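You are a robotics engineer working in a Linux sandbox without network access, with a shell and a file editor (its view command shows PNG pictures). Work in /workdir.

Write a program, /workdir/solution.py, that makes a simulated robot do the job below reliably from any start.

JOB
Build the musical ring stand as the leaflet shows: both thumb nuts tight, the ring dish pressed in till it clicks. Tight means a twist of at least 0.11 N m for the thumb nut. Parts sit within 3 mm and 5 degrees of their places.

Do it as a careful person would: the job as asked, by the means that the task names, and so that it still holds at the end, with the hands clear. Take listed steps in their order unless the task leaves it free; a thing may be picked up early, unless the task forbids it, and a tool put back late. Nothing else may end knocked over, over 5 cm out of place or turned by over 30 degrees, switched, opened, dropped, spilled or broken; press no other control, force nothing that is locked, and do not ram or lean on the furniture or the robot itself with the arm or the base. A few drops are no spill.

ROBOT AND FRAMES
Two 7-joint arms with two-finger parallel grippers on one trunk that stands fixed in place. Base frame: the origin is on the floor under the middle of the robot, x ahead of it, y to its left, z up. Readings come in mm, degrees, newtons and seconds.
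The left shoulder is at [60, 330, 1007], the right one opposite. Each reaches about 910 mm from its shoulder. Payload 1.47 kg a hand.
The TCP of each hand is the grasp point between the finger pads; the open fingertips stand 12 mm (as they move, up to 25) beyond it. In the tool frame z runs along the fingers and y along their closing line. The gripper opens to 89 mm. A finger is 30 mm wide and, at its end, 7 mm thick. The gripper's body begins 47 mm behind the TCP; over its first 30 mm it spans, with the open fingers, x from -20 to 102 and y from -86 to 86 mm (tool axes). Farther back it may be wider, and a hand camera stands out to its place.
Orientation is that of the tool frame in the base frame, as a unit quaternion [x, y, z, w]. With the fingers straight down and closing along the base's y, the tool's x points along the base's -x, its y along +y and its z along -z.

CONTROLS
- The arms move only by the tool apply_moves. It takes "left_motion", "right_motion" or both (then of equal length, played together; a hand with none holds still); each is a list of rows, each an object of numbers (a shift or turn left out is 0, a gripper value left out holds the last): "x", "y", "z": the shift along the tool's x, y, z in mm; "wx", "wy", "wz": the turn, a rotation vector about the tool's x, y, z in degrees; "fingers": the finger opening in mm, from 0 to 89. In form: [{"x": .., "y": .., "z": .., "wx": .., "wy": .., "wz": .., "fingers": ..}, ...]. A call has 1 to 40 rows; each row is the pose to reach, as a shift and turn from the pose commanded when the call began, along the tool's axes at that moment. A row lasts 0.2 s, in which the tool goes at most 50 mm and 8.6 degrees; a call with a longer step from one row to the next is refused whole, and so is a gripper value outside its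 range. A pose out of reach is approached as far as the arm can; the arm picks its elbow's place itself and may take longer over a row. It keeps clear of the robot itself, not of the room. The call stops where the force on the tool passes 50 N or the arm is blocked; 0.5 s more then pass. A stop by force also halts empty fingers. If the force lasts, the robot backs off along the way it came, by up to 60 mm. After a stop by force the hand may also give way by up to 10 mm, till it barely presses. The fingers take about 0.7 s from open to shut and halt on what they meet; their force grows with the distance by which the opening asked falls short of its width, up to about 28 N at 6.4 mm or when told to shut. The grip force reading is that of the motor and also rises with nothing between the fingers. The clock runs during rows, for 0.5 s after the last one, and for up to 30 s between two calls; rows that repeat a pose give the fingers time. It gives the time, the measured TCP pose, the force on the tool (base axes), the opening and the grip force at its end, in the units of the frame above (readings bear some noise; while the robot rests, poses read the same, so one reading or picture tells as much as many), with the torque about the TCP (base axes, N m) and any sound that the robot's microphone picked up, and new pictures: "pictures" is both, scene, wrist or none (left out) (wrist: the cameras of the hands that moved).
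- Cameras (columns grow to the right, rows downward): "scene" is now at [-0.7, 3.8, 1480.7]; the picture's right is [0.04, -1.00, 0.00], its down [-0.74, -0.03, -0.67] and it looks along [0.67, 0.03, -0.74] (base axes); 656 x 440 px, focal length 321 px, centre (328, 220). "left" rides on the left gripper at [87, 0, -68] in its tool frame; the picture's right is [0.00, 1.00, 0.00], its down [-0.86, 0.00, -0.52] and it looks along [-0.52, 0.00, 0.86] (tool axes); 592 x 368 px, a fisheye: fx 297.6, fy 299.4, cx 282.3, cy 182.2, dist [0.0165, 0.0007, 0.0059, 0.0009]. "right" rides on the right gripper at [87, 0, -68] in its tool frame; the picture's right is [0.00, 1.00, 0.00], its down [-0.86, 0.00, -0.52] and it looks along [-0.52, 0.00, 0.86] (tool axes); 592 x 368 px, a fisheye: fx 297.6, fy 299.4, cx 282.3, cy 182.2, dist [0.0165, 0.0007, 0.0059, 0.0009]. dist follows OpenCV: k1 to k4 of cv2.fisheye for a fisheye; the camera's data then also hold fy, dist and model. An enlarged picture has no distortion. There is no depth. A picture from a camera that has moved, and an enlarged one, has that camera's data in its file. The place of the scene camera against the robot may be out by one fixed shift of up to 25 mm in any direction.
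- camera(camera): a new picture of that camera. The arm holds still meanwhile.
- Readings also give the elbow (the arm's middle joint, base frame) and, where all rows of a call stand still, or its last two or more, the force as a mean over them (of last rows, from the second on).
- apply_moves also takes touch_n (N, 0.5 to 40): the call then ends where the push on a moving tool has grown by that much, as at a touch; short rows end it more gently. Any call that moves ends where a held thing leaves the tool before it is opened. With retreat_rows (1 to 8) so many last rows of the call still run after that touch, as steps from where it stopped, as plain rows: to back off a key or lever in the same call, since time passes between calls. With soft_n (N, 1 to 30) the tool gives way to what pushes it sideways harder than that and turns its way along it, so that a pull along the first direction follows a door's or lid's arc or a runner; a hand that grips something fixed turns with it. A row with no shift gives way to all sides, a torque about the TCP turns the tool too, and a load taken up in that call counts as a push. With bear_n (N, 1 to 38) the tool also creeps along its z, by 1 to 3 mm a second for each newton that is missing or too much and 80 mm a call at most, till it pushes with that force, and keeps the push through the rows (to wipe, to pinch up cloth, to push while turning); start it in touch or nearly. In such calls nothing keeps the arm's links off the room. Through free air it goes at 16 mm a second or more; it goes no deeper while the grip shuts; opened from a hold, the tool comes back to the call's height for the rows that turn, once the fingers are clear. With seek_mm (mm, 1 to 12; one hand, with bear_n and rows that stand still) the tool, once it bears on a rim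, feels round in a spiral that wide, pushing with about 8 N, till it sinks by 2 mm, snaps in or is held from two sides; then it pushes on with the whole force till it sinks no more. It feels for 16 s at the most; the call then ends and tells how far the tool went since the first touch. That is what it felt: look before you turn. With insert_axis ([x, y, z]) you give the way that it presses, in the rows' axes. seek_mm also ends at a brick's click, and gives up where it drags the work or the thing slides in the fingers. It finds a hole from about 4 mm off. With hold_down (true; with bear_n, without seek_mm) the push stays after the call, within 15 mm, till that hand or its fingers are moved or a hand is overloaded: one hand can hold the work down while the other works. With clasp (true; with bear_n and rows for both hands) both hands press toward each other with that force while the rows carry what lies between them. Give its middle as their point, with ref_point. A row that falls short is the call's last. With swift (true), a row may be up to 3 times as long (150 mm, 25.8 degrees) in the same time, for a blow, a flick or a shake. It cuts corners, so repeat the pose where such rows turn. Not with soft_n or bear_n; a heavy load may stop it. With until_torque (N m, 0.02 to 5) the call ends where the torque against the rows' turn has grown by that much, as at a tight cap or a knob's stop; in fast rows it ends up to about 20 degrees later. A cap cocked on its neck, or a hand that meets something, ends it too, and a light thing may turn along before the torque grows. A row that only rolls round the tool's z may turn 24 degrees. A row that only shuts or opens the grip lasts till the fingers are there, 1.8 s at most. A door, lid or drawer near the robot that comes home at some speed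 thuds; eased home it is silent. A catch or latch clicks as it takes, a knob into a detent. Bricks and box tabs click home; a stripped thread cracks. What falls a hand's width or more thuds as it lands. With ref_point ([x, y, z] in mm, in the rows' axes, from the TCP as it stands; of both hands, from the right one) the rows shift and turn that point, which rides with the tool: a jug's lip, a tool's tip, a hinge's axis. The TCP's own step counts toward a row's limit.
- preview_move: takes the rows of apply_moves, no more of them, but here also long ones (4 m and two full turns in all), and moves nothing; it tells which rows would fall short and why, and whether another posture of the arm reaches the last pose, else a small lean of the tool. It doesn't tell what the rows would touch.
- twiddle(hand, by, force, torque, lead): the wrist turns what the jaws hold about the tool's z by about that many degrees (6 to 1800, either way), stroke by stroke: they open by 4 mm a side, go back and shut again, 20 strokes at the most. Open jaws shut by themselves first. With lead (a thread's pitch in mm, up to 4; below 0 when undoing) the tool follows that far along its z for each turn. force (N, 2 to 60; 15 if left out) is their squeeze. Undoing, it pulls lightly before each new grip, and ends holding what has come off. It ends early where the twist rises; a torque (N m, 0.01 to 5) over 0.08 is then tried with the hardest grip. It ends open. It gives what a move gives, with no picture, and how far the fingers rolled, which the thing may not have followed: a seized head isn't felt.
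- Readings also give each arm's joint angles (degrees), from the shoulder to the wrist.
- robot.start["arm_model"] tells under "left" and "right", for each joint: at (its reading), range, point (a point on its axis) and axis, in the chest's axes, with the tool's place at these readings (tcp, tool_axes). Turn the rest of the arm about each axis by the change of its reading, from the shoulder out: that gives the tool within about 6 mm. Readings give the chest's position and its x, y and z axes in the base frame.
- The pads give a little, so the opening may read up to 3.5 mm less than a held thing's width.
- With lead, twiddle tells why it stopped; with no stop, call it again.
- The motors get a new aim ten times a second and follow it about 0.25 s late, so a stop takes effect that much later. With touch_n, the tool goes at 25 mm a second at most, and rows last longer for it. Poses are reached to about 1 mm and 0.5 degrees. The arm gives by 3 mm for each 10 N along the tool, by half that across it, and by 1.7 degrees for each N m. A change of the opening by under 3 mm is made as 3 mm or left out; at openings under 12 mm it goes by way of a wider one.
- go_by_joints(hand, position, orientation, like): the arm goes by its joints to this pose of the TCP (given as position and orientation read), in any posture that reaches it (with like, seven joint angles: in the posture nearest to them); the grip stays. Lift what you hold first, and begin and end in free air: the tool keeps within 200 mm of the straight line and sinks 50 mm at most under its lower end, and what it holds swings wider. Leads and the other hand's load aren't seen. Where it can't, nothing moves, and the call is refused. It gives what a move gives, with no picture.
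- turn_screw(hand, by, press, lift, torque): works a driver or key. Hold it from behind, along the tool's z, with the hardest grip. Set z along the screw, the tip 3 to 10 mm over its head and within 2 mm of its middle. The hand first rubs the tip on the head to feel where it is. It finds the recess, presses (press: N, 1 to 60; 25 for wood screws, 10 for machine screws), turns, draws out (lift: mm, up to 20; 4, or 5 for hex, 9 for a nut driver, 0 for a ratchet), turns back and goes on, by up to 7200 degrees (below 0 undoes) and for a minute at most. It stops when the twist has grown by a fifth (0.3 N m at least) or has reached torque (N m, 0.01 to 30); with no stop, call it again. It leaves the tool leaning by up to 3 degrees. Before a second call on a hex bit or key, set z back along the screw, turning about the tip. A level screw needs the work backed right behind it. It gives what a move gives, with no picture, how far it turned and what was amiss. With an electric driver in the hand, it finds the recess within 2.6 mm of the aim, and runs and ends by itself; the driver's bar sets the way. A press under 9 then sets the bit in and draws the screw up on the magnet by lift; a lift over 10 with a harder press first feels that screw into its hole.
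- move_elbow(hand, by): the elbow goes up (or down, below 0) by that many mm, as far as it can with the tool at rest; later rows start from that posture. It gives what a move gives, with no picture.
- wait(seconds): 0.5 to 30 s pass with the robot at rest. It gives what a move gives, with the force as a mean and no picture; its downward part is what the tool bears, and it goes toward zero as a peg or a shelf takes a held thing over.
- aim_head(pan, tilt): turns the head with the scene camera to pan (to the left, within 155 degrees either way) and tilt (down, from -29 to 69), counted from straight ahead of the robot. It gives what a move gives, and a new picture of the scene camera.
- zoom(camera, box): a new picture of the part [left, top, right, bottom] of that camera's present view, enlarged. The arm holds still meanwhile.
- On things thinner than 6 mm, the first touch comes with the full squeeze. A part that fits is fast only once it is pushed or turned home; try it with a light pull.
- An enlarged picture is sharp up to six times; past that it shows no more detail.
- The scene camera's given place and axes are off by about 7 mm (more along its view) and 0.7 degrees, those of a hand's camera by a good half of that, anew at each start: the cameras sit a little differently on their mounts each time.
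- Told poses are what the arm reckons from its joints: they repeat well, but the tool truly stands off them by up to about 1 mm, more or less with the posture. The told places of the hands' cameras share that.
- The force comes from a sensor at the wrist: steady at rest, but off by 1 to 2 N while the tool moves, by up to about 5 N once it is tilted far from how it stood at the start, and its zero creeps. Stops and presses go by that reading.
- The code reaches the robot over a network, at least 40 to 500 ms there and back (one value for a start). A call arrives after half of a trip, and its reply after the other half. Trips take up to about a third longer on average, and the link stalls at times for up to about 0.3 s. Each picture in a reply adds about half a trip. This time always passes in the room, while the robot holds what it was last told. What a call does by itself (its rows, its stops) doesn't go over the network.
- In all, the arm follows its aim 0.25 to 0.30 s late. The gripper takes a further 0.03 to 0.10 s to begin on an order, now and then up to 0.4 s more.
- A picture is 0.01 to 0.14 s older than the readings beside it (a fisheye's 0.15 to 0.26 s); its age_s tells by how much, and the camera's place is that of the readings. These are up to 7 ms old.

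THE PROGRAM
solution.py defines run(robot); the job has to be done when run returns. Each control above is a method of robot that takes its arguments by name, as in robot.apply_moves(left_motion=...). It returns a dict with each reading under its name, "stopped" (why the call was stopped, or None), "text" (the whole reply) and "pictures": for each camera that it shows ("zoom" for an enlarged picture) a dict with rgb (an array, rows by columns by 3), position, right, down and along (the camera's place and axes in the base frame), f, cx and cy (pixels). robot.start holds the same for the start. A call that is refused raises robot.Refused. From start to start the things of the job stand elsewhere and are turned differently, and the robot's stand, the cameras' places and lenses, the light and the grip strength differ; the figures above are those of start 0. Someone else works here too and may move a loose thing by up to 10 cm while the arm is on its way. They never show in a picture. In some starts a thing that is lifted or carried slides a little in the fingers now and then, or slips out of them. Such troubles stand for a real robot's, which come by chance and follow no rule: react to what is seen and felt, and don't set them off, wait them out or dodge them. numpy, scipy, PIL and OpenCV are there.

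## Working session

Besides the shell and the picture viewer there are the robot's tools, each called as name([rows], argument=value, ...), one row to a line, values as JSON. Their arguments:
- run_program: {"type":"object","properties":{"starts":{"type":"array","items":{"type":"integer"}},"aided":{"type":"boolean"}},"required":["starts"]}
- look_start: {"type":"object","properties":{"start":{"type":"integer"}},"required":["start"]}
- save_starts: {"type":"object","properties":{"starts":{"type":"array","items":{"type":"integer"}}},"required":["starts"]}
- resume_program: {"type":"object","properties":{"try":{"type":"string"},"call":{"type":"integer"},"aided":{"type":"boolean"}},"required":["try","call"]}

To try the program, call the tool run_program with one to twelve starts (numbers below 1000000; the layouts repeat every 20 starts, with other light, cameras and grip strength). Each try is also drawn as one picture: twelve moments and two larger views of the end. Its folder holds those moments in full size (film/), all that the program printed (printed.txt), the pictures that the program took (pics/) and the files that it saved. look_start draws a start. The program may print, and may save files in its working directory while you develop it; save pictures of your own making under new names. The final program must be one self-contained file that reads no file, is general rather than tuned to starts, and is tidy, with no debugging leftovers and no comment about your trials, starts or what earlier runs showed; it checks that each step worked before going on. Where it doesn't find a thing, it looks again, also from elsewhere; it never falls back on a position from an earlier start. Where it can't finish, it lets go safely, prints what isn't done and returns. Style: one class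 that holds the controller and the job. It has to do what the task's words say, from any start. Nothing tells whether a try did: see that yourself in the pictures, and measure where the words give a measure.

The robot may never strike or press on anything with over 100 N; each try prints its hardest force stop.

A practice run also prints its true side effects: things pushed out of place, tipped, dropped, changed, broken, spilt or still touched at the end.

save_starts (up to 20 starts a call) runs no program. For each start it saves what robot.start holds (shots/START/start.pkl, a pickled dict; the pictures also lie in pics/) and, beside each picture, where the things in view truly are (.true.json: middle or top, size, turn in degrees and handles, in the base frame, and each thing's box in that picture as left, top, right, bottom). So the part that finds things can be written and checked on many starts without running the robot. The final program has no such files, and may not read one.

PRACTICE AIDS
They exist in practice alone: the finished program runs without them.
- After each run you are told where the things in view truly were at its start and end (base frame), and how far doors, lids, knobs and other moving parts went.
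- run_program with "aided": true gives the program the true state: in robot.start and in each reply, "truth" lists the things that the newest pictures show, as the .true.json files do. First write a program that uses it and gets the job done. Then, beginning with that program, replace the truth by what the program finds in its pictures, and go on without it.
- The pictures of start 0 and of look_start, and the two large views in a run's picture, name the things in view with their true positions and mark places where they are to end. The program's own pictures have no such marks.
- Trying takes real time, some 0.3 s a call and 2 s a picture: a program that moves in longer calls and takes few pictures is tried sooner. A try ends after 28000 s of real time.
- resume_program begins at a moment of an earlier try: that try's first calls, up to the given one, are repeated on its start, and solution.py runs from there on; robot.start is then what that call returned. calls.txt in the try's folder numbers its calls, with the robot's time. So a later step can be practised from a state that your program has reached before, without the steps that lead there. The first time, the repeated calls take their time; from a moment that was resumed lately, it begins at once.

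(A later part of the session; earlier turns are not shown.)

```bash
cd /workdir && sed -n 1,500p dev/p5_job.py
```

```text
CELL = 2.0
MAP_CORNER, MAP_SIZE = np.array([200.0, -800.0]), (500, 800)
COVER_HEIGHT = PLINTH_TOP + PILLAR_BODY
THREAD = 5.2
TWIST = 0.16
ATTEMPTS = 10
SEATS = {
    "movement": ([flat(0, 0, PLINTH_TOP)], SIDES, 13),
    "nut": ([flat(x, 0, PLINTH_TOP + EAR + THREAD) for x in STUDS], ROUND, 4),
    "pillar": ([flat(x, y, PLINTH_TOP - TENON) for x, y in CORNERS], (0, 90, 180, 270), TENON),
    "long pane": ([flat(0, y, PLINTH_TOP) for y in (-43, 43)], SIDES, PILLAR_BODY),
    "short pane": ([flat(x, 0, PLINTH_TOP, 90) for x in (-58, 58)], SIDES, PILLAR_BODY),
    "cover": ([flat(0, 0, COVER_HEIGHT)], SIDES, 13),
    "dish": ([flat(0, 0, PLINTH_TOP + 7.4)], range(0, 360, 15), COVER_HEIGHT + 22 - PLINTH_TOP - 7.4),
}
SURE = 0.8
LEVEL_SLACK = (2, 2, 0.5, 0, 0, 0.4)
FEELING = [(0, 0), (0, 0), (1, 1), (-1, -1), (1, -1), (-1, 1), (2.5, 0), (-2.5, 0), (0, 2.5), (0, -2.5)]
LARGE = ["plinth", "cover", "pane holder", "pillar holder"]
SMALL = ["movement", "nut 1", "nut 2", "dish"]
PARTS = LOOSE + [name for slots in RACKS.values() for name in slots]
ORDER = ["movement", "nut 1", "nut 2", *RACKS["pillar holder"], *RACKS["pane holder"], "cover", "dish"]


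def cells(points):
    """The cells of the height map that hold the points."""
    index = ((points[..., :2] - MAP_CORNER) / CELL).astype(int)
    return np.clip(index[..., 0], 0, MAP_SIZE[0] - 1), np.clip(index[..., 1], 0, MAP_SIZE[1] - 1)


def block(corner, other, low, high):
    """Points that fill the room between two corners on the table and two heights over it."""
    return np.mgrid[corner[0]:other[0]:5, corner[1]:other[1]:5, TABLE + low:TABLE + high + 1:5].reshape(3, -1).T


def widened(heights, margin):
    return cv2.dilate(heights, cv2.getStructuringElement(cv2.MORPH_ELLIPSE, (2 * round(margin / CELL) + 1,) * 2))


def headroom(heights, poses, points):
    """For each pose, the least height of the points over the map."""
    rooms = []
    for some in np.array_split(poses.astype(np.float32), len(poses) // 200 + 1):
        world = points.astype(np.float32) @ some[:, :3, :3].transpose(0, 2, 1) + some[:, None, :3, 3]
        rooms.append((world[..., 2] - heights[cells(world)]).min(axis=1))
    return np.concatenate(rooms)


def arm_headroom(heights, arm, joints):
    """For each row of joint angles, the least height of the wrist and the forearm over the map."""
    elbow, wrist = np.moveaxis(forward(arm, joints)[1][:, (3, 5)], 1, 0)
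    points = np.stack([wrist, 0.7 * wrist + 0.3 * elbow])
    return (points[..., 2] - 62 - widened(heights, 55)[cells(points)]).min(axis=0)


def elbow_room(heights):
    """How far each cell of the map is from the nearest thing on the table."""
    return CELL * ndimage.distance_transform_edt(heights <= TABLE)


def surface(shape):
    return np.vstack([shape["edges"][::2, :3], shape["faces"][::2, :3]])


def gap_between(one, other):
    """How far two poses differ, in mm and degrees."""
    step = untwist(inv(one) @ other)
    return norm(step[:3]), norm(step[3:])


class RingStandBuilder:
    """Drives the robot and builds the stand. A step that goes wrong raises RuntimeError and is tried afresh."""

    def __init__(self, robot):
        self.robot = robot
        self.mishaps = (RuntimeError, ValueError, LookupError, robot.Refused)
        self.state = dict(robot.start)
        chest = frame(self.state["chest position"], np.transpose(self.state["chest axes"]))
        self.arms = {hand: {"at": arm["at"], "range": np.array(arm["range"]), "point": apply(chest, arm["point"]),
                            "axis": np.array(arm["axis"]) @ chest[:3, :3].T,
                            "tool": chest @ frame(arm["tcp"], np.transpose(arm["tool_axes"]))}
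                     for hand, arm in self.state["arm_model"].items()}
        self.aim = {hand: self.tool(hand) for hand in HANDS}
        self.lenses = {hand: self.state["pictures"][hand] for hand in HANDS}
        self.mounts = {hand: MOUNT for hand in HANDS}
        self.whites = {}
        self.table_corner = np.array([330.0, -600.0])
        self.surroundings = np.full(MAP_SIZE, TABLE, np.float32)
        self.mapped = False
        self.grasps = {kind: [dict(grasp) for grasp in grasps] for kind, grasps in GRASPS.items()}
        self.loose = {}
        self.seated = {}
        self.fast = set()
        self.lost = set()
        self.last_seen = {}
        self.held = None
        self.worker = "right"

    # Moving

    def call(self, control, **arguments):
        reply = getattr(self.robot, control)(**arguments)
        self.state.update({"heard": None, **reply})
        return reply

    def tool(self, hand):
        return frame(self.state[hand + "_position"], Rotation.from_quat(self.state[hand + "_orientation"]).as_matrix())

    def follow(self, hand, waypoints, step=45.0, hold=0, fingers=None, **options):
        """Takes the tool through the poses. Tells whether it came to the last of them."""
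        path, last = [], self.aim[hand]
        for pose in waypoints:
            change = untwist(inv(last) @ pose)
            count = int(np.ceil(max(norm(change[:3]) / step, norm(change[3:]) / 7.5, 0.01)))
            path += [last @ twist(change * (k + 1) / count) for k in range(count)]
            last = pose
        path += [last] * hold
        for first in range(0, len(path), 22):
            steps = [untwist(inv(self.aim[hand]) @ pose) for pose in path[first:first + 22]]
            if not self.play(hand, steps, fingers, **options):
                return False
        return True

    def play(self, hand, steps, fingers=None, **options):
        """Plays rows of shifts and turns, and keeps track of the commanded pose. Tells whether all were played."""
        rows = [dict(zip(("x", "y", "z", "wx", "wy", "wz"), step.tolist())) for step in steps]
        if fingers is not None and not self.holds(hand):
            rows[0]["fingers"] = float(fingers)
        stopped = self.call("apply_moves", **{hand + "_motion": rows}, **options)["stopped"]
        goal = self.aim[hand] @ twist(steps[-1])
        shift, swing = gap_between(goal, self.tool(hand))
        arrived = not stopped and shift < 12 + 0.6 * norm(self.state[hand + "_ft_force"]) and swing < 4
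        self.aim[hand] = goal if arrived else self.tool(hand)
        self.check_hold(hand)
        return arrived

    def correct_aim(self, hand, tool):
        """Draws the tracked command toward where the resting tool is, allowing for the arm's coarse steps."""
        error, coarseness = untwist(inv(self.aim[hand]) @ tool), np.repeat((0.5, 0.25), 3)
        self.aim[hand] = self.aim[hand] @ twist(error - np.clip(error, -coarseness, coarseness) / 2)

    def roll(self, hand, angle, step=20.0, **options):
        steps = np.linspace(np.zeros(6), np.r_[np.zeros(5), angle], int(abs(angle) / step) + 2)
        return self.play(hand, [*steps[1:], steps[-1]], **options)

    def grip(self, hand, opening):
        self.call("apply_moves", **{hand + "_motion": [{"fingers": float(min(opening, 89))}]})

    def holds(self, hand):
        return bool(self.held) and self.held["hand"] == hand

    def check_hold(self, hand):
        if self.holds(hand) and (self.state[hand + "_opening"] + 1 < 0.5 * self.held["width"]
                                 or "left the tool" in str(self.state["stopped"])):
            self.lose(self.held["name"], "slipped out of the fingers")

    def lose(self, name, reason):
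        """Gives a part up for lost near its last known place, and breaks off the step."""
        self.last_seen[name] = self.parts()[name]
        if name != "plinth" and name not in self.fast:
            self.lost.add(name)
            self.seated.pop(name, None)
            self.loose.pop(name, None)
        if self.held and self.held["name"] == name:
            self.held = None
        raise RuntimeError(f"the {name} {reason}")

    def swing_to(self, hand, pose):
        """Goes to a pose by the joints, into a posture that leaves them room."""
        joints = solve(self.arms[hand], pose[None])[0][0]
        self.call("go_by_joints", hand=hand, position=pose[:3, 3].tolist(), like=joints.tolist(),
                  orientation=Rotation.from_matrix(pose[:3, :3]).as_quat().tolist())
        self.aim[hand] = pose if gap_between(pose, self.tool(hand))[0] < 4 else self.tool(hand)
        self.check_hold(hand)

    def way_to(self, hand, goal, opening):
        """Poses that lead over all that is in the way: as straight as the arm can, turning as its joints would."""
        arm, start = self.arms[hand], self.aim[hand]
        now, end = np.array(self.state[hand + "_joint angles"]), solve(arm, goal[None])[0][0]
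        shares = np.linspace(0, 1, 41)[:, None]
        swung = forward(arm, now + shares * (end - now))[0]
        swung[0], swung[-1] = start, goal
        straight = start[:3, 3] + shares * (goal[:3, 3] - start[:3, 3])
        points = [hand_shape(opening)["points"]]
        if self.holds(hand):
            points.append(apply(self.held["pose"], surface(model(self.held["name"]))))
        heights, ways = np.maximum(widened(self.height_map(foreign=False), 20), self.surroundings), []
        for bend in (0, 0.5, 1):
            path = swung.copy()
            path[:, :3, 3] = straight + bend * (swung[:, :3, 3] - straight)
            joints, strain = solve(arm, path)
            lacking = np.maximum(12 - headroom(heights, path, np.vstack(points)),
                                 -arm_headroom(self.height_map(), arm, joints) * np.isfinite(strain))
            path[:, 2, 3] = np.maximum(path[:, 2, 3], (path[:, 2, 3] + lacking)[lacking > 0].max(initial=0))
            ways.append((np.isinf(solve(arm, path)[1]).sum(), bend, path))
            if ways[-1][0] == 0:
                break
        count = np.clip(np.ceil(max(norm(goal[:3, 3] - start[:3, 3]) / 42, np.abs(end - now).max() / 12)), 2, 40)
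        return list(min(ways)[2][np.linspace(0, 40, int(count) + 1).round().astype(int)])

    def travel(self, hand, goal, fingers=None):
        way = self.way_to(hand, goal, round(max(fingers or 0, self.state[hand + "_opening"])))
        if not self.follow(hand, [way[0], *way, way[-1], goal], hold=2, fingers=fingers):
            self.follow(hand, [raised(self.aim[hand], max(0, TABLE + 260 - self.aim[hand][2, 3]))])
            self.swing_to(hand, raised(goal, max(0, TABLE + 200 - goal[2, 3])))
            if not self.follow(hand, [goal], hold=2, fingers=fingers):
                raise RuntimeError(f"the {hand} hand could not get to its place")

    def park(self, hand):
        """Takes a hand to its own side, from where its camera looks at the work."""
        pose = frame((500, 370 * HANDS[hand], TABLE + 290), downward(-90 * HANDS[hand], -15))
        if gap_between(self.aim[hand], pose)[0] > 5:
            self.travel(hand, pose, fingers=89)
        if self.is_contorted(hand):
            with contextlib.suppress(self.robot.Refused):
                self.swing_to(hand, pose)

    def is_contorted(self, hand):
        """Whether the upper arm has rolled so far that the joints may run into their limits."""
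        return abs(self.state[hand + "_joint angles"][2]) > 70

    def hover(self, hand, name, tool, opening):
        """Brings a hand, alone over the work, to where it waits before going to a part, and measures that anew."""
        self.park(other_hand(hand))
        if self.is_contorted(hand):
            self.park(hand)
        self.travel(hand, hovering(tool), fingers=min(89, opening))
        self.look(hand, name)

    # Seeing

    def parts(self):
        """The pose of each part whose place is known."""
        poses = {**self.loose, **{name: self.loose["plinth"] @ seat for name, seat in self.seated.items()
                                  if "plinth" in self.loose}}
        if self.held:
            poses[self.held["name"]] = self.aim[self.held["hand"]] @ self.held["pose"]
        return poses

    def looks_of(self, name):
        """A part's model; that of the plinth takes in all that is built onto it."""
        if name != "plinth" or not self.seated:
            return model(name)
        pieces = [(model(name), np.eye(4))] + [(model(other), seat) for other, seat in self.seated.items()]
        return {**model(name), **joined(pieces), "twins": np.eye(4)[None], "sketches": {}}

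    def picture(self, hand, points, margin, least=0.0):
        """An enlarged picture of the points from a hand's camera, with a margin and a least width in mm."""
        lens = self.lenses[hand]
        local = apply(inv(self.aim[hand] @ self.mounts[hand]), points)
        aside = norm(local[:, :2], axis=1)
        pixels = local[:, :2] * (lens["f"] * np.arctan2(aside, local[:, 2]) / np.maximum(aside, 1e-6))[:, None]
        middle = (pixels.max(axis=0) + pixels.min(axis=0)) / 2 + (lens["cx"], lens["cy"])
        size = np.array(lens["rgb"].shape[1::-1])
        scale = lens["f"] / norm(local, axis=1).mean()
        half = np.clip(max(np.ptp(pixels, axis=0).max() / 2 + margin * scale, least * scale / 2), 45, 160)
        middle = np.clip(middle, (half, 30), size - (half, 30))
        tall = min(half, middle[1], size[1] - middle[1])
        box = np.r_[middle - (half, tall), middle + (half, tall)].round().astype(int).tolist()
        shot = self.call("zoom", camera=hand, box=box)["pictures"]["zoom"]
        told = Rotation.from_matrix(np.transpose([shot["right"], shot["down"], shot["along"]])).as_matrix()
        tool = frame(shot["position"], told) @ inv(MOUNT)
        self.correct_aim(hand, tool)
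        image = cv2.GaussianBlur(shot["rgb"].astype(np.float32), (0, 0), 0.8)
        grain = np.median(np.hypot(*(norm(cv2.Sobel(image, cv2.CV_32F, dx, 1 - dx, scale=0.125), axis=2) for dx in (0, 1))))
        if hand not in self.whites:
            red, green, blue = np.moveaxis(image, 2, 0)
            self.whites[hand] = np.median(image[(green > 60) & (red - blue < 0.33 * red)], axis=0)
        hands = [(hand_shape(round(self.state[side + "_opening"]), side != hand), tool if side == hand else self.aim[side], 1.5)
                 for side in HANDS]
        return {"hand": hand, "tool": tool, "camera": tool @ self.mounts[hand], "f": shot["f"],
                "centre": np.array([shot["cx"], shot["cy"]]) - 0.5, "image": image / np.float32(np.clip(grain, 0.8, 2.5)),
                "colours": colour_maps(image, self.whites[hand]), "edge maps": {}, "hands": hands, "screens": hands}

    def screened(self, view, *apart):
        """The view with all known parts but some as things that may hide others."""
        apart += tuple(self.seated) if "plinth" in apart else ()
        parts = [(model(name), pose, 0.4) for name, pose in self.parts().items() if name not in apart]
        return {**view, "screens": view["hands"] + parts}

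    def calibrate(self, hand):
        """Finds how the camera sits on its hand, from the look of the fingers. Tells whether they showed."""
        views = []
        for opening in (89, 50, 20):
            self.grip(hand, opening)
            shape = fingers_shape(self.state[hand + "_opening"])
            view = self.picture(hand, apply(self.aim[hand], shape["edges"][:, :3]), 11)
            views.append({**view, "camera": MOUNT, "screens": [], "shape": shape})
        pose = sweep(shape, [np.eye(4)], views[-1:], grid(12, 0.5, *MOUNT[:3, :2].T), 0.6)[0]
        pose, _ = fit(None, pose, views, (2, 2, 4, 0, 0, 0), 3, MOUNT)
        pose, share = fit(None, pose, views, (4, 4, 4, 1, 1, 1), 2, pose @ MOUNT)
        if share > 0.35:
            self.mounts[hand] = inv(pose) @ MOUNT
        return share > 0.35

    def overview(self, hand, x, y):
        """A picture straight down on a piece of the table."""
        self.travel(hand, camera_over(x, y, 490, 28), fingers=89)
        return self.picture(hand, ring(275, TABLE, x + 20, y), 0)

    def survey(self, offset):
        """Checks that the known parts are where they were, and finds the others and the room about them."""
        views = []
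        for hand, side in HANDS.items():
            self.park(other_hand(hand))
            views += [self.overview(hand, 620 + offset[0], y * side + offset[1]) for y in (125, 375)]
        self.take_stock(views)
        for name in sorted(self.missing(), key=lambda name: name not in self.lost):
            self.track_down(name, views, offset / 2)
        if "plinth" not in self.loose:
            raise RuntimeError("the plinth is not to be seen")
        if not self.missing():
            self.map_surroundings(views)

    def take_stock(self, views):
        """Drops the parts that are no longer where they were, and searches the views for those that are missing."""
        for name, pose in list(self.loose.items()):
            others = [self.screened(view, name) for view in views]
            may_be_hidden = name == "plinth" and "cover" in self.lost
            if not may_be_hidden and verify(self.looks_of(name), pose, others, (1.5, 1.5, 0.5, 0, 0, 1))[0] < 0.6:
                self.last_seen[name] = self.loose.pop(name)
        for name in LOOSE:
            if name == "movement" and not self.mapped and set(LARGE) <= set(self.loose):
                self.find_table_corner(views)
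                self.map_surroundings(views)
            if name in self.missing() and name not in self.lost:
                self.detect(name, views)
            if name in RACKS and name in self.loose:
                self.read_rack(name, views)

    def missing(self):
        return [name for name in PARTS if name not in self.loose and name not in self.seated]

    def search(self, name, views, places, upset, hints=()):
        """How surely the views show a part at one of the places, and its pose, turned as it was if it can be."""
        kind, views = self.looks_of(name), [self.screened(view, name) for view in views]
        places = places[self.open_table(places)]
        sureness, pose = recognise(kind, views, self.open_table, places, upset, hints)
        if name in LARGE and name in self.last_seen and pose[:3, 0] @ self.last_seen[name][:3, 0] < 0:
            pose = pose @ flat(0, 0, 0, 180)
        return sureness, pose

    def detect(self, name, views):
        """Searches the whole table for a part in any of its ways of resting. Tells whether it was found."""
        sureness, pose = self.search(name, views, block((330, -600), (930, 540), 20, 20), False)
        if sureness > SURE:
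            self.loose[name] = pose
        return sureness > SURE

    def read_rack(self, rack, views):
        """Finds which way round a holder stands and which of the missing parts are in it."""
        views, trials = [self.screened(view) for view in views], []
        wanted = {name: slot for name, slot in RACKS[rack].items() if name in self.missing() and name not in self.lost}
        for yaw in SIDES:
            holder = self.loose[rack] @ flat(0, 0, 0, yaw)
            seen = {name: verify(model(name), holder @ slot, views, (1, 1, 0.5, 0, 0, 1)) for name, slot in wanted.items()}
            trials.append((sum(max(0.3, sureness) for sureness, _ in seen.values()), holder, seen))
        _, self.loose[rack], seen = max(trials, key=lambda trial: trial[0])
        self.loose.update({name: pose for name, (sureness, pose) in seen.items() if sureness > 0.4})

    def track_down(self, name, views, offset):
        """Looks closely for a missing part where it was last, and then where the table shows something like it."""
        middle = model(name)["middle"]
        if name in self.last_seen and self.hunt(name, apply(self.last_seen[name], middle) + offset):
            return
        self.hunt(name, apply(self.search(name, views, block((330, -600), (930, 540), 5, 95), True)[1], middle))

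    def viewpoints(self, hand, spot):
        """Up to three poses of the tool from which its camera sees a spot from different sides."""
        poses = np.array([camera_on(spot, 300, downward(yaw, tilt)) for yaw in ROUND for tilt in (0, 15, 30, 45, 60)])
        costs = solve(self.arms[hand], poses)[1]
        costs[headroom(widened(self.height_map(), 20), poses, hand_shape(89)["points"]) < 15] = np.inf
        sights, chosen = poses[:, :3, :3] @ MOUNT[:3, 2], []
        while len(chosen) < 3 and np.isfinite(costs).any():
            apart = norm(sights[:, None] - sights[chosen], axis=2).min(axis=1) if chosen else -norm(sights[:, :2], axis=1)
            chosen.append((costs - 4 * apart).argmin())
            costs[chosen] = np.inf
        return poses[chosen]

    def hunt(self, name, spot):
        """Looks for a part from several sides of a spot, however it has fallen. Tells whether it was found."""
        hand, spot, views = "left" if spot[1] > 0 else "right", np.r_[spot[:2], TABLE + 25], []
        self.park(other_hand(hand))
        for pose in self.viewpoints(hand, spot):
            self.travel(hand, pose, fingers=89)
            views.append(self.picture(hand, ring(130, spot[2], *spot[:2]), 0))
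        return len(views) > 1 and self.identify(name, views, spot)

    def likely_poses(self, name, spot):
        """Where near a spot a part may be: where it was last, or in a slot or a seat that its like has not taken."""
        kind, middle = kind_of(name), np.r_[model(name)["middle"], 1]
        poses = [self.loose[rack] @ slot for rack in RACKS if rack in self.loose
                 for other, slot in RACKS[rack].items() if kind_of(other) == kind]
        poses += list(self.loose["plinth"] @ self.open_seats(name)) if "plinth" in self.loose and kind in SEATS else []
        poses += [self.last_seen[name]] if name in self.last_seen else []
        taken = [pose @ middle for other, pose in self.parts().items() if kind_of(other) == kind]
        poses = [pose for pose in poses if norm(pose[:3, 3] - spot) < 150
                 and all(norm(pose @ middle - place) > 10 for place in taken)]
        return distinct(model(name), np.array(poses), 3) if poses else ()

    def identify(self, name, views, spot):
        """Searches close views of a spot for a part, and notes where it is. Tells whether it was found."""
        hints = self.likely_poses(name, spot)
        sureness, pose = self.search(name, views, block(spot[:2] - 150, spot[:2] + 150, 5, 125), True, hints)
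        if sureness > SURE:
            self.lost.discard(name)
            seat = self.seat_at(name, pose)
            if seat is None:
                self.loose[name] = righted(self.looks_of(name), pose)
            else:
                self.seated[name] = seat
        return sureness > SURE

    def open_table(self, points):
        return (points[:, :2] > self.table_corner + 4).all(axis=1) & (self.surroundings[cells(points)] <= TABLE)

    def seat_at(self, name, pose):
        """The open seat that a part at a pose has fallen into, if any."""
        if kind_of(name) not in SEATS or "plinth" not in self.loose:
            return None
        twins = inv(self.loose["plinth"]) @ pose @ model(name)["twins"]
        for seat, depth in itertools.product(self.open_seats(name), (0, 2, 4) if kind_of(name) == "nut" else (0,)):
            shift, swing = gap_between(raised(seat, -depth), twins[np.einsum("nij,ij->n", twins[:, :3, :3], seat[:3, :3]).argmax()])
            if shift < 2.5 and swing < 4.2:
                return raised(seat, -depth)
        return None

    def find_table_corner(self, views):
        views = [self.screened(view) for view in views]
        front = table_edge(views, 0, range(560, 330, -2), (-280, 400))
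        right = table_edge(views, 1, range(-260, -640, -2), (500, 900))
        self.table_corner = np.array([front or 330, right or -600])

    def map_surroundings(self, views):
        """Notes what stands behind and beside the parts (the leaflet, other work) as walls to keep off."""
        marks, long_marks = np.zeros((2, *MAP_SIZE), np.uint8)
        for view in views:
            signs = (outlines(view)[:2].sum(axis=0) > 0.8) | ndimage.binary_erosion(view["colours"][WHITE] > 0.5, iterations=2)
            labels, _ = ndimage.label(signs & unexplained(self.screened(view), 10), np.ones((3, 3)))
            spans = np.array([0] + [max(side.stop - side.start for side in sides) for sides in ndimage.find_objects(labels)])
            for layer, least in ((marks, 15), (long_marks, 190)):
                rows, columns = np.nonzero(spans[labels] > least)
                layer[cells(on_level(view, np.c_[columns, rows], TABLE))] = 1
        x, y = MAP_CORNER[:, None, None] + CELL * np.indices(MAP_SIZE)
        behind = np.maximum.accumulate(long_marks * (x > 780) * (y > self.table_corner[1] + 25), axis=0) | (x > 960)
        if self.missing():
            behind = cv2.morphologyEx(behind, cv2.MORPH_OPEN, np.ones((1, 65)))
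        beside = np.maximum.accumulate(marks * (y > 500) * (x > self.table_corner[0] + 25), axis=1) | (y > 660)
        leaning = np.minimum(behind * 20 + 5 * CELL * np.cumsum(behind, axis=0), 280)
        self.surroundings = widened(np.float32(TABLE + np.maximum(leaning, beside * 150)), 6)
        self.mapped = True
        if not self.missing():
            nearest = np.min([apply(pose, model(name)["middle"])[:2] for name, pose in self.loose.items()], axis=0)
            self.table_corner = np.where(self.table_corner == (330, -600), nearest - 20, self.table_corner)

    def refine(self, name, view):
        """Fits a part that stands about where it was last seen. Tells whether it is in view."""
        kind, pose, view = self.looks_of(name), self.loose[name], self.screened(view, name)
        upright, lean = abs(pose[2, 2]) > 0.9, 0 if is_resting(kind, pose) else 1.5
        swivel = 0 if kind_of(name) == "nut" and upright else 3
        if upright and lean:
            pose, share = locate(kind, pose, [view], (3, 3, 0.5, lean, lean / 3, swivel), pose)
        else:
            pose, share = locate(kind, pose, [view], (3, 3, 0.5, lean, lean, swivel), frame(apply(pose, kind["middle"])))
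        best = (share + 0.4 * max(0, colour_agreement(kind, pose, view)), pose)
        if best[0] < 0.8 and name == "plinth":
            self.last_seen[name] = self.loose[name]
            elsewhere = self.search(name, [view], block(pose[:2, 3] - 130, pose[:2, 3] + 130, 20, 20), False)
            best = max(best, elsewhere, key=lambda entry: entry[0])
        if best[0] > 0.7:
            self.loose[name] = best[1]
        return best[0] > 0.7

    def look(self, hand, name, margin=18):
        """Takes a close picture of a part and measures it anew."""
        view = self.picture(hand, apply(self.loose[name], self.looks_of(name)["corners"]), margin, 160)
        if not self.refine(name, view):
            self.lose(name, "is not where it was")
        return view

    def stereo(self, hand, name):
        """The tool's pose, and pictures of the plinth and a part from both hands, brought into agreement.

        They are matched on the plinth or, while the cover in the hand hides that, on the cover.
        """
        stand = self.looks_of("plinth")
        points = np.vstack([apply(self.loose["plinth"], stand["corners"]), apply(self.parts()[name], model(name)["corners"])])
        far, near = (self.picture(side, points, 8) for side in (other_hand(hand), hand))
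        if not self.refine("plinth", far):
            self.lose("plinth", "is not where it was")
        if self.held and name == "cover":
            self.gauge_held(near["tool"], [self.screened(near, name)])
            from_near = near["tool"] @ self.held["pose"]
            from_far, share = locate(model(name), from_near, [self.screened(far, name)], LEVEL_SLACK, frame(from_near[:3, 3]))
        else:
            from_far = self.loose["plinth"]
            from_near, share = locate(stand, from_far, [self.screened(near, "plinth")], LEVEL_SLACK, from_far)
        if share < 0.5:
```

```bash
cd /workdir && sed -n 500,800p dev/p5_job.py
```

```text
        if share < 0.5:
            return near["tool"], [self.screened(far, name)]
        mend = from_near @ inv(from_far)
        self.loose["plinth"], far["camera"] = mend @ self.loose["plinth"], mend @ far["camera"]
        return near["tool"], [self.screened(view, name) for view in (near, far)]

    def gauge_held(self, tool, views):
        """Measures how the held part sits in the fingers. Tells whether the views show it."""
        kind, pose = model(self.held["name"]), tool @ self.held["pose"]
        across, axes = 0.7 if views[0]["hand"] == self.held["hand"] else 1.9, pose @ self.held["grasp"]["contact"]
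        found, share = locate(kind, pose, views, (3, across, 3, 1, 4, 1.9), axes)
        if share < 0.6:
            wider = locate(kind, pose, views, (5, across, 5, 1, 10, 4 if self.held["name"] == "cover" else 1.9), axes)
            found, share = wider if wider[1] > share + 0.1 else (found, share)
        if share > 0.4:
            self.held["pose"] = inv(tool) @ found
        return share > 0.4

    # Planning

    def height_map(self, *apart, foreign=True):
        """How high things stand over each cell of the table, leaving out some parts and the one in the hand."""
        heights = self.surroundings.copy() if foreign else np.full(MAP_SIZE, TABLE, np.float32)
        solids = [apply(pose, corners) for name, pose in self.parts().items() for corners in model(name)["solids"]
                  if name not in apart and not (self.held and self.held["name"] == name)]
        layer = np.zeros_like(heights)
        for corners in sorted(solids, key=lambda corners: corners[:, 2].max()):
            cv2.fillConvexPoly(layer, cv2.convexHull(np.int32(np.c_[cells(corners)][:, ::-1])), corners[:, 2].max())
        return np.maximum(heights, layer)

    def rate(self, name, poses, grasps, rise=0.0):
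        """The cost of each grasp of a part at each of the poses, for each hand; infinite where it can't be done."""
        heights = self.height_map(name)
        fine, coarse = widened(heights, 3), widened(heights, 7)
        tools = poses[:, None] @ np.array([grasp["pose"] for grasp in grasps])
        room = np.full(tools.shape[:2], -1.0)
        for k, grasp in enumerate(grasps):
            opening = opening_for(grasp)
            shape, closed = hand_shape(opening), backed(tools[:, k], fingertip(opening) - fingertip(grasp["width"]))
            free = closed[:, 2, 2] < -0.1
            free[free] = headroom(fine, closed[free], shape["fine"]) > 1
            room[free, k] = np.minimum(*(headroom(coarse, backed(tools[free, k], back), shape["coarse"]) for back in (0, 30))) - 4
        costs = np.full((*room.shape, len(HANDS)), np.inf)
        for k, hand in enumerate(HANDS):
            arm, chosen = self.arms[hand], tools[room > 0]
            joints, strain = solve(arm, chosen)
            strain = np.maximum(strain, solve(arm, raised(chosen, rise) if rise else hovering(chosen), joints)[1])
            strain[arm_headroom(heights, arm, joints) < 0] = np.inf
            across = np.maximum(0, -HANDS[hand] * chosen[:, 1, 3]) / 300
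            like_other_view = np.maximum(0, -HANDS[hand] * chosen[:, 1, 0] - 0.5) * 2 * (rise > 0)
            costs[room > 0, k] = strain + across + like_other_view + 2 / (room[room > 0] + 3)
        return costs + np.array([grasp["cost"] for grasp in grasps])[:, None] / 2

    def bounded(self, heights):
        """A height map in which all is taken that lies near the table's edges or out of easy reach."""
        x, y = MAP_CORNER[:, None, None] + CELL * np.indices(MAP_SIZE)
        inside = (x > self.table_corner[0] + 20) & (y > self.table_corner[1] + 20) & (x < 800) & (y < 500)
        return np.where(inside, heights, np.float32(TABLE + 300))

    def free_places(self, name, reserved=None):
        """Poses in which a part can be put down, spread over the free parts of the table."""
        kind, heights = model(name), self.bounded(self.height_map(name))
        if reserved is not None:
            cv2.fillConvexPoly(heights, cv2.convexHull(np.int32(np.c_[cells(reserved)][:, ::-1])), TABLE + 40)
        x, y = MAP_CORNER[:, None, None] + CELL * np.indices(MAP_SIZE)
        merit = np.minimum(elbow_room(heights), 80)
        merit = np.where((merit > 22) & (x < 720) & (y < 450), merit - np.hypot(x - 520, y) / 10, -np.inf)
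        poses = []
        for _ in range(12):
            best = np.unravel_index(merit.argmax(), MAP_SIZE)
            if np.isfinite(merit[best]):
                poses += [flat(x[best], y[best], 0, yaw) @ rest for rest, _ in kind["rests"][:2] for yaw in ROUND]
                merit[np.hypot(x - x[best], y - y[best]) < 60] = -np.inf
        poses = np.array(poses).reshape(-1, 4, 4)
        return poses[headroom(widened(heights, 10), poses, surface(kind)) > -0.5]

    def route(self, name, *wishes):
        """Like cheapest_way; where the usual grasps won't do, it adds the best makeshift ones."""
        grasps = self.grasps[kind_of(name)]
        plan = self.cheapest_way(name, grasps, *wishes)
        if plan is None and "pane" in name:
            self.loose[name] = self.loose[name] @ model(name)["twins"][2]
            plan = self.cheapest_way(name, grasps, *wishes)
        if plan is None:
            others, points = makeshift_grasps(kind_of(name)), surface(model(name))
            costs = self.rate(name, self.loose[name][None], others)[0].min(axis=1)
            usable = [others[k] for k in np.argsort(costs) if np.isfinite(costs[k]) and encloses(others[k], points)]
            plan = self.cheapest_way(name, grasps + usable[:60], *wishes) if usable else None
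        return plan

    def cheapest_way(self, name, grasps, goals, penalties, rise, final, reserved):
        """The first stage of the cheapest way to one of the goals: hand, grasp, pose, and what to do there."""
        start = self.rate(name, self.loose[name][None], grasps)[0]
        poses, costs = goals, self.rate(name, goals, grasps, rise) + np.reshape(penalties, (-1, 1, 1))
        if final:
            costs[:, [not grasp["final"] for grasp in grasps]] = np.inf
        if not np.isfinite(start).any():
            return None
        if (start + costs).min() > 3.5 and name != "plinth" and "pane" not in name:
            places = self.free_places(name, reserved)
            rates, between = self.rate(name, places, grasps), np.full((len(places), 1, 1), np.inf)
            for _ in range(3):
                onward = np.concatenate([costs, rates + between]).min(axis=0)
                between = 2.5 + (rates + onward).min(axis=(1, 2), keepdims=True, initial=np.inf)
            poses, costs = np.concatenate([goals, places]), np.concatenate([costs, rates + between])
        best = np.unravel_index((start + costs).argmin(), costs.shape)
        if not np.isfinite((start + costs)[best]):
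            return self.way_by_both_hands(name, grasps, start, costs[:len(goals)].min(axis=0))
        return list(HANDS)[best[2]], grasps[best[1]], poses[best[0]], None if best[0] < len(goals) else self.set_down

    def way_by_both_hands(self, name, grasps, start, finish):
        """Like cheapest_way, for one hand that picks a part up and passes it to the other; the costs are given."""
        pads, axes = pad_places(grasps), np.array([grasp["pose"][:3, 2] for grasp in grasps])
        gaps = norm(pads[:, None, :, None] - pads[None, :, None, :], axis=-1).min(axis=(2, 3))
        fitting = np.where((gaps > 35) & (np.abs(axes @ axes.T) < 0.6), np.abs(axes @ axes.T) + 100 / (gaps + 1), np.inf)
        costs = start[:, None] + finish[None, :, ::-1] + fitting[..., None]
        order = np.argsort(costs, axis=None)[:min(600, np.isfinite(costs).sum())]
        for first, second, side in zip(*np.unravel_index(order, costs.shape)):
            hand, giving, taking = list(HANDS)[side], grasps[first], grasps[second]
            if hands_pass(giving, taking):
                pose = self.meeting_place(name, {hand: giving, other_hand(hand): taking})
                if pose is not None:
                    return hand, giving, pose, functools.partial(self.hand_over, taking)
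        return None

    def meeting_place(self, name, grasps):
        """A pose of a part, low over a free piece of table, at which each hand comes to its grasp from its own side."""
        kind, heights = model(name), self.height_map(name)
        left, right = (grasps[hand]["pose"][:3, 2] for hand in HANDS)
        level = frame(rotation=Rotation.align_vectors([-Z, Y], [left + right, right - left])[0].as_matrix())
        spots = np.mgrid[450:731:70, -150:151:75, TABLE + 80:TABLE + 181:50].reshape(3, -1).T
        poses = np.array([frame(spot, turn(Y, pitch) @ turn(X, bank)) @ level @ frame(-kind["middle"])
                          for spot in spots for pitch in (-20, 0, 20) for bank in (-20, 0, 20)])
        poses = poses[headroom(widened(heights, 25), poses, surface(kind)) > 20]
        middles = poses[:, :3, :3] @ kind["middle"] + poses[:, :3, 3]
        costs = (middles[:, 2] - TABLE) / 100 - np.minimum(elbow_room(self.bounded(heights))[cells(middles)], 80) / 50
        for side, hand in enumerate(HANDS):
            tools = poses @ grasps[hand]["pose"]
            costs += self.rate(name, poses, [grasps[hand]])[:, 0, side] + solve(self.arms[hand], backed(tools, 150))[1]
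        return poses[costs.argmin()] if np.isfinite(costs).any() else None

    # Handling

    def close_on(self, hand, grasp, pose):
        """Feels its way to a grasp of a part at a pose, and grips. Gives how the part sits in the fingers, if it does."""
        tool = raised(pose @ grasp["pose"], -grasp["dive"])
        self.follow(hand, [backed(tool, 45), backed(tool, 32)], hold=1)
        self.follow(hand, [backed(tool, 4)], step=5, touch_n=5)
        if gap_between(self.aim[hand], tool)[0] < 6:
            self.follow(hand, [tool], step=2, hold=1, touch_n=4)
        if gap_between(self.aim[hand], tool)[0] < 2.5:
            self.grip(hand, 0)
            if 0.5 * grasp["width"] < self.state[hand + "_opening"] + 1 < grasp["width"] + 4:
                return {"hand": hand, "grasp": grasp, "width": grasp["width"], "pose": inv(tool) @ pose}
        grasp["cost"] += 1
        return None

    def take(self, name, hand, grasp):
        """Picks a part up. Tells False if a close look shows it so far off that the plan no longer holds."""
        planned = self.loose[name]
        self.hover(hand, name, planned @ grasp["pose"], opening_for(grasp))
        shift, swing = gap_between(planned, self.loose[name])
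        if shift > 8 or swing > 8:
            return False
        hold = self.close_on(hand, grasp, self.loose[name])
        if hold is None:
            self.let_go(hand, grasp["width"])
            self.lose(name, "did not come between the fingers")
        self.held = {**hold, "name": name, "origin": self.loose.pop(name)}
        self.follow(hand, [raised(self.aim[hand], 22)], step=7)
        return True

    def look_at_held(self, hand):
        """Measures the held part with one hand's camera. Tells whether it shows."""
        name, holder = self.held["name"], self.held["hand"]
        self.check_hold(holder)
        view = self.picture(hand, apply(self.parts()[name], model(name)["corners"]), 12, 80)
        return self.gauge_held(view["tool"] if hand == holder else self.aim[holder], [self.screened(view, name)])

    def hand_over(self, grasp, pose):
        """Passes the held part to the other hand, at a pose in the air."""
        name, giver, given = (self.held[key] for key in ("name", "hand", "grasp"))
        taker = other_hand(giver)
        self.travel(giver, pose @ inv(self.held["pose"]))
        self.look_at_held(giver)
        self.follow(giver, [pose @ inv(self.held["pose"])], hold=2)
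        self.travel(taker, backed(pose @ grasp["pose"], 150), fingers=opening_for(grasp))
        for distance in (90, 50):
            self.follow(taker, [backed(self.parts()[name] @ grasp["pose"], distance)], step=20, hold=3)
            shows = self.look_at_held(taker)
        hold = self.close_on(taker, grasp, self.parts()[name]) if shows else None
        leaver, opening = (giver, opening_for(given)) if hold else (taker, opening_for(grasp))
        self.held.update(hold or {})
        self.grip(leaver, opening)
        self.follow(leaver, [backed(self.aim[leaver], 110)], step=15)
        self.park(leaver)
        if hold is None:
            raise RuntimeError(f"the {taker} hand could not take the {name} over")

    def let_go(self, hand, width):
        self.held = None
        self.grip(hand, width + GAPE)
        clear = raised(backed(self.aim[hand], 30), 6)
        self.follow(hand, [clear], step=10)
        self.follow(hand, [raised(backed(clear, 15), 50)], hold=2)

    def lower(self, hand, goal, force=4.0):
        """Lowers the tool till it touches, at most a little past the goal. Gives how far above the goal it ends."""
        if self.aim[hand][2, 3] < goal[2, 3] + 4 or self.follow(hand, [raised(goal, 3)], step=4, touch_n=force):
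            self.follow(hand, [raised(goal, -2.5)], step=1.2, hold=1, touch_n=force)
        return self.tool(hand)[2, 3] - goal[2, 3]

    def set_down(self, pose, outcome=None):
        """Puts the held part down in a pose, from which it may settle into another."""
        hand, name, width = (self.held[key] for key in ("hand", "name", "width"))
        self.travel(hand, raised(pose @ inv(self.held["pose"]), 18))
        self.look_at_held(hand)
        goal = pose @ inv(self.held["pose"])
        self.follow(hand, [raised(goal, 14)], step=10, hold=1)
        self.lower(hand, goal, 3)
        self.loose[name] = pose if outcome is None else outcome
        self.let_go(hand, width)
        self.look(hand, name)

    def rate_held(self, poses, rise=0.0):
        """The cost of taking the held part, as it is grasped, to each of the poses."""
        return self.rate(self.held["name"], poses, [self.held["grasp"]], rise)[:, 0, list(HANDS).index(self.held["hand"])]

    def put_back(self):
        """Puts a held part where it came from or, if the hand can't do that, on a free place."""
        if self.held:
            places = np.concatenate([self.held["origin"][None], self.free_places(self.held["name"])])
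            costs = self.rate_held(places)
            self.set_down(places[0 if np.isfinite(costs[0]) else costs.argmin()])

    def bring(self, name, goals, penalties=0.0, rise=0.0, final=True, reserved=None):
        """Gets a part into a hand that can take it to one of the goals, and gives that goal."""
        wishes = (goals, penalties, rise, final, reserved)
        for _ in range(9):
            if self.held and self.held["name"] == name and self.held["grasp"]["final"] >= final:
                costs = self.rate_held(goals, rise) + penalties
                if np.isfinite(costs).any():
                    return goals[costs.argmin()]
            self.put_back()
            if name not in self.loose:
                raise RuntimeError(f"the {name} is not to be seen")
            plan = self.route(name, *wishes)
            if plan is not None:
                hand, grasp, pose, next_step = plan
                if self.take(name, hand, grasp) and next_step:
                    next_step(pose)
            elif not (reserved is None and self.make_room(name, wishes) or name != "plinth" and self.drag(name)):
                break
        raise RuntimeError(f"found no way to handle the {name}")

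    def put_aside(self, name, reserved):
        """Moves a part to a free place outside the reserved outline."""
        places = self.free_places(name, reserved)
        self.set_down(self.bring(name, places, 2.5 * (places[:, 2, 2] < 0.9), final=False, reserved=reserved))

    def topple(self, name):
        """Lays a nut that stands on its head on its side, by letting it go on its rim, tilted past its balance."""
        places, rim = self.free_places(name), frame((10.4, 0, 27))
        lying = places[np.abs(places[:, 2, 2]) < 0.5]
        tilted = raised(lying @ rim @ frame(rotation=turn(Y, 37)) @ inv(rim), -2.4)
        pose = self.bring(name, tilted, final=False)
        self.set_down(pose, lying[norm(tilted - pose, axis=(1, 2)).argmin()])

    def make_room(self, name, wishes):
        """Deals with a neighbour that hems a part in: its like is used first, a small part is put aside."""
        middles = {other: apply(pose, model(other)["middle"]) for other, pose in self.loose.items()}
        reserved = ring(130, TABLE, *middles[name][:2])
        for distance, other in sorted((norm(middle - middles[name]), other) for other, middle in middles.items()):
            alike = kind_of(other) == kind_of(name) and other not in SMALL
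            if not (0 < distance < 125 and (alike or other in SMALL)):
                continue
            pose = self.loose.pop(other)
            is_in_the_way = self.route(name, *wishes) is not None
            self.loose[other] = pose
            if is_in_the_way and alike and self.route(other, *wishes):
                self.loose[name], self.loose[other] = self.loose[other], self.loose[name]
                return True
            if is_in_the_way and not alike and self.route(other, self.free_places(other, reserved), 0, 0, False, reserved):
                self.put_aside(other, reserved)
                return True
        return False

    def way_to_drag(self, name):
        """The hand, its pose with shut fingertips on a part, and the shift that leaves the part the most room."""
        heights, points = self.height_map(name), apply(self.loose[name], surface(model(name)))
        middle, shape = points.mean(axis=0), hand_shape(0)
        shifts = np.array([[frame(turn(Z, way) @ X * length) for length in range(0, 181, 10)] for way in range(0, 360, 15)])
        moves = shifts.reshape(-1, 4, 4)
        slides = headroom(-widened(-heights, 3), moves, points)
        slides = slides > min(slides[0], 0) - 3
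        merit = np.minimum(elbow_room(self.bounded(heights))[cells(points + moves[:, None, :3, 3])].min(axis=1), 60)
        merit = (merit - np.abs(norm(moves[:, :3, 3], axis=1) - 30) / 8).reshape(shifts.shape[:2])
        slides &= (points[:, :2].min(axis=0) + moves[:, :2, 3] > np.minimum(self.table_corner + 20, points[:, :2].min(axis=0) - 1)).all(axis=1)
        fine, coarse, options = widened(heights, 2), widened(heights, 7), []
        for aside, yaw, tilt in itertools.product(grid(15 * ("pane" in name), 15), ROUND, (0, 20)):
            under = points[norm((points - middle - aside)[:, :2], axis=1) < 10]
```

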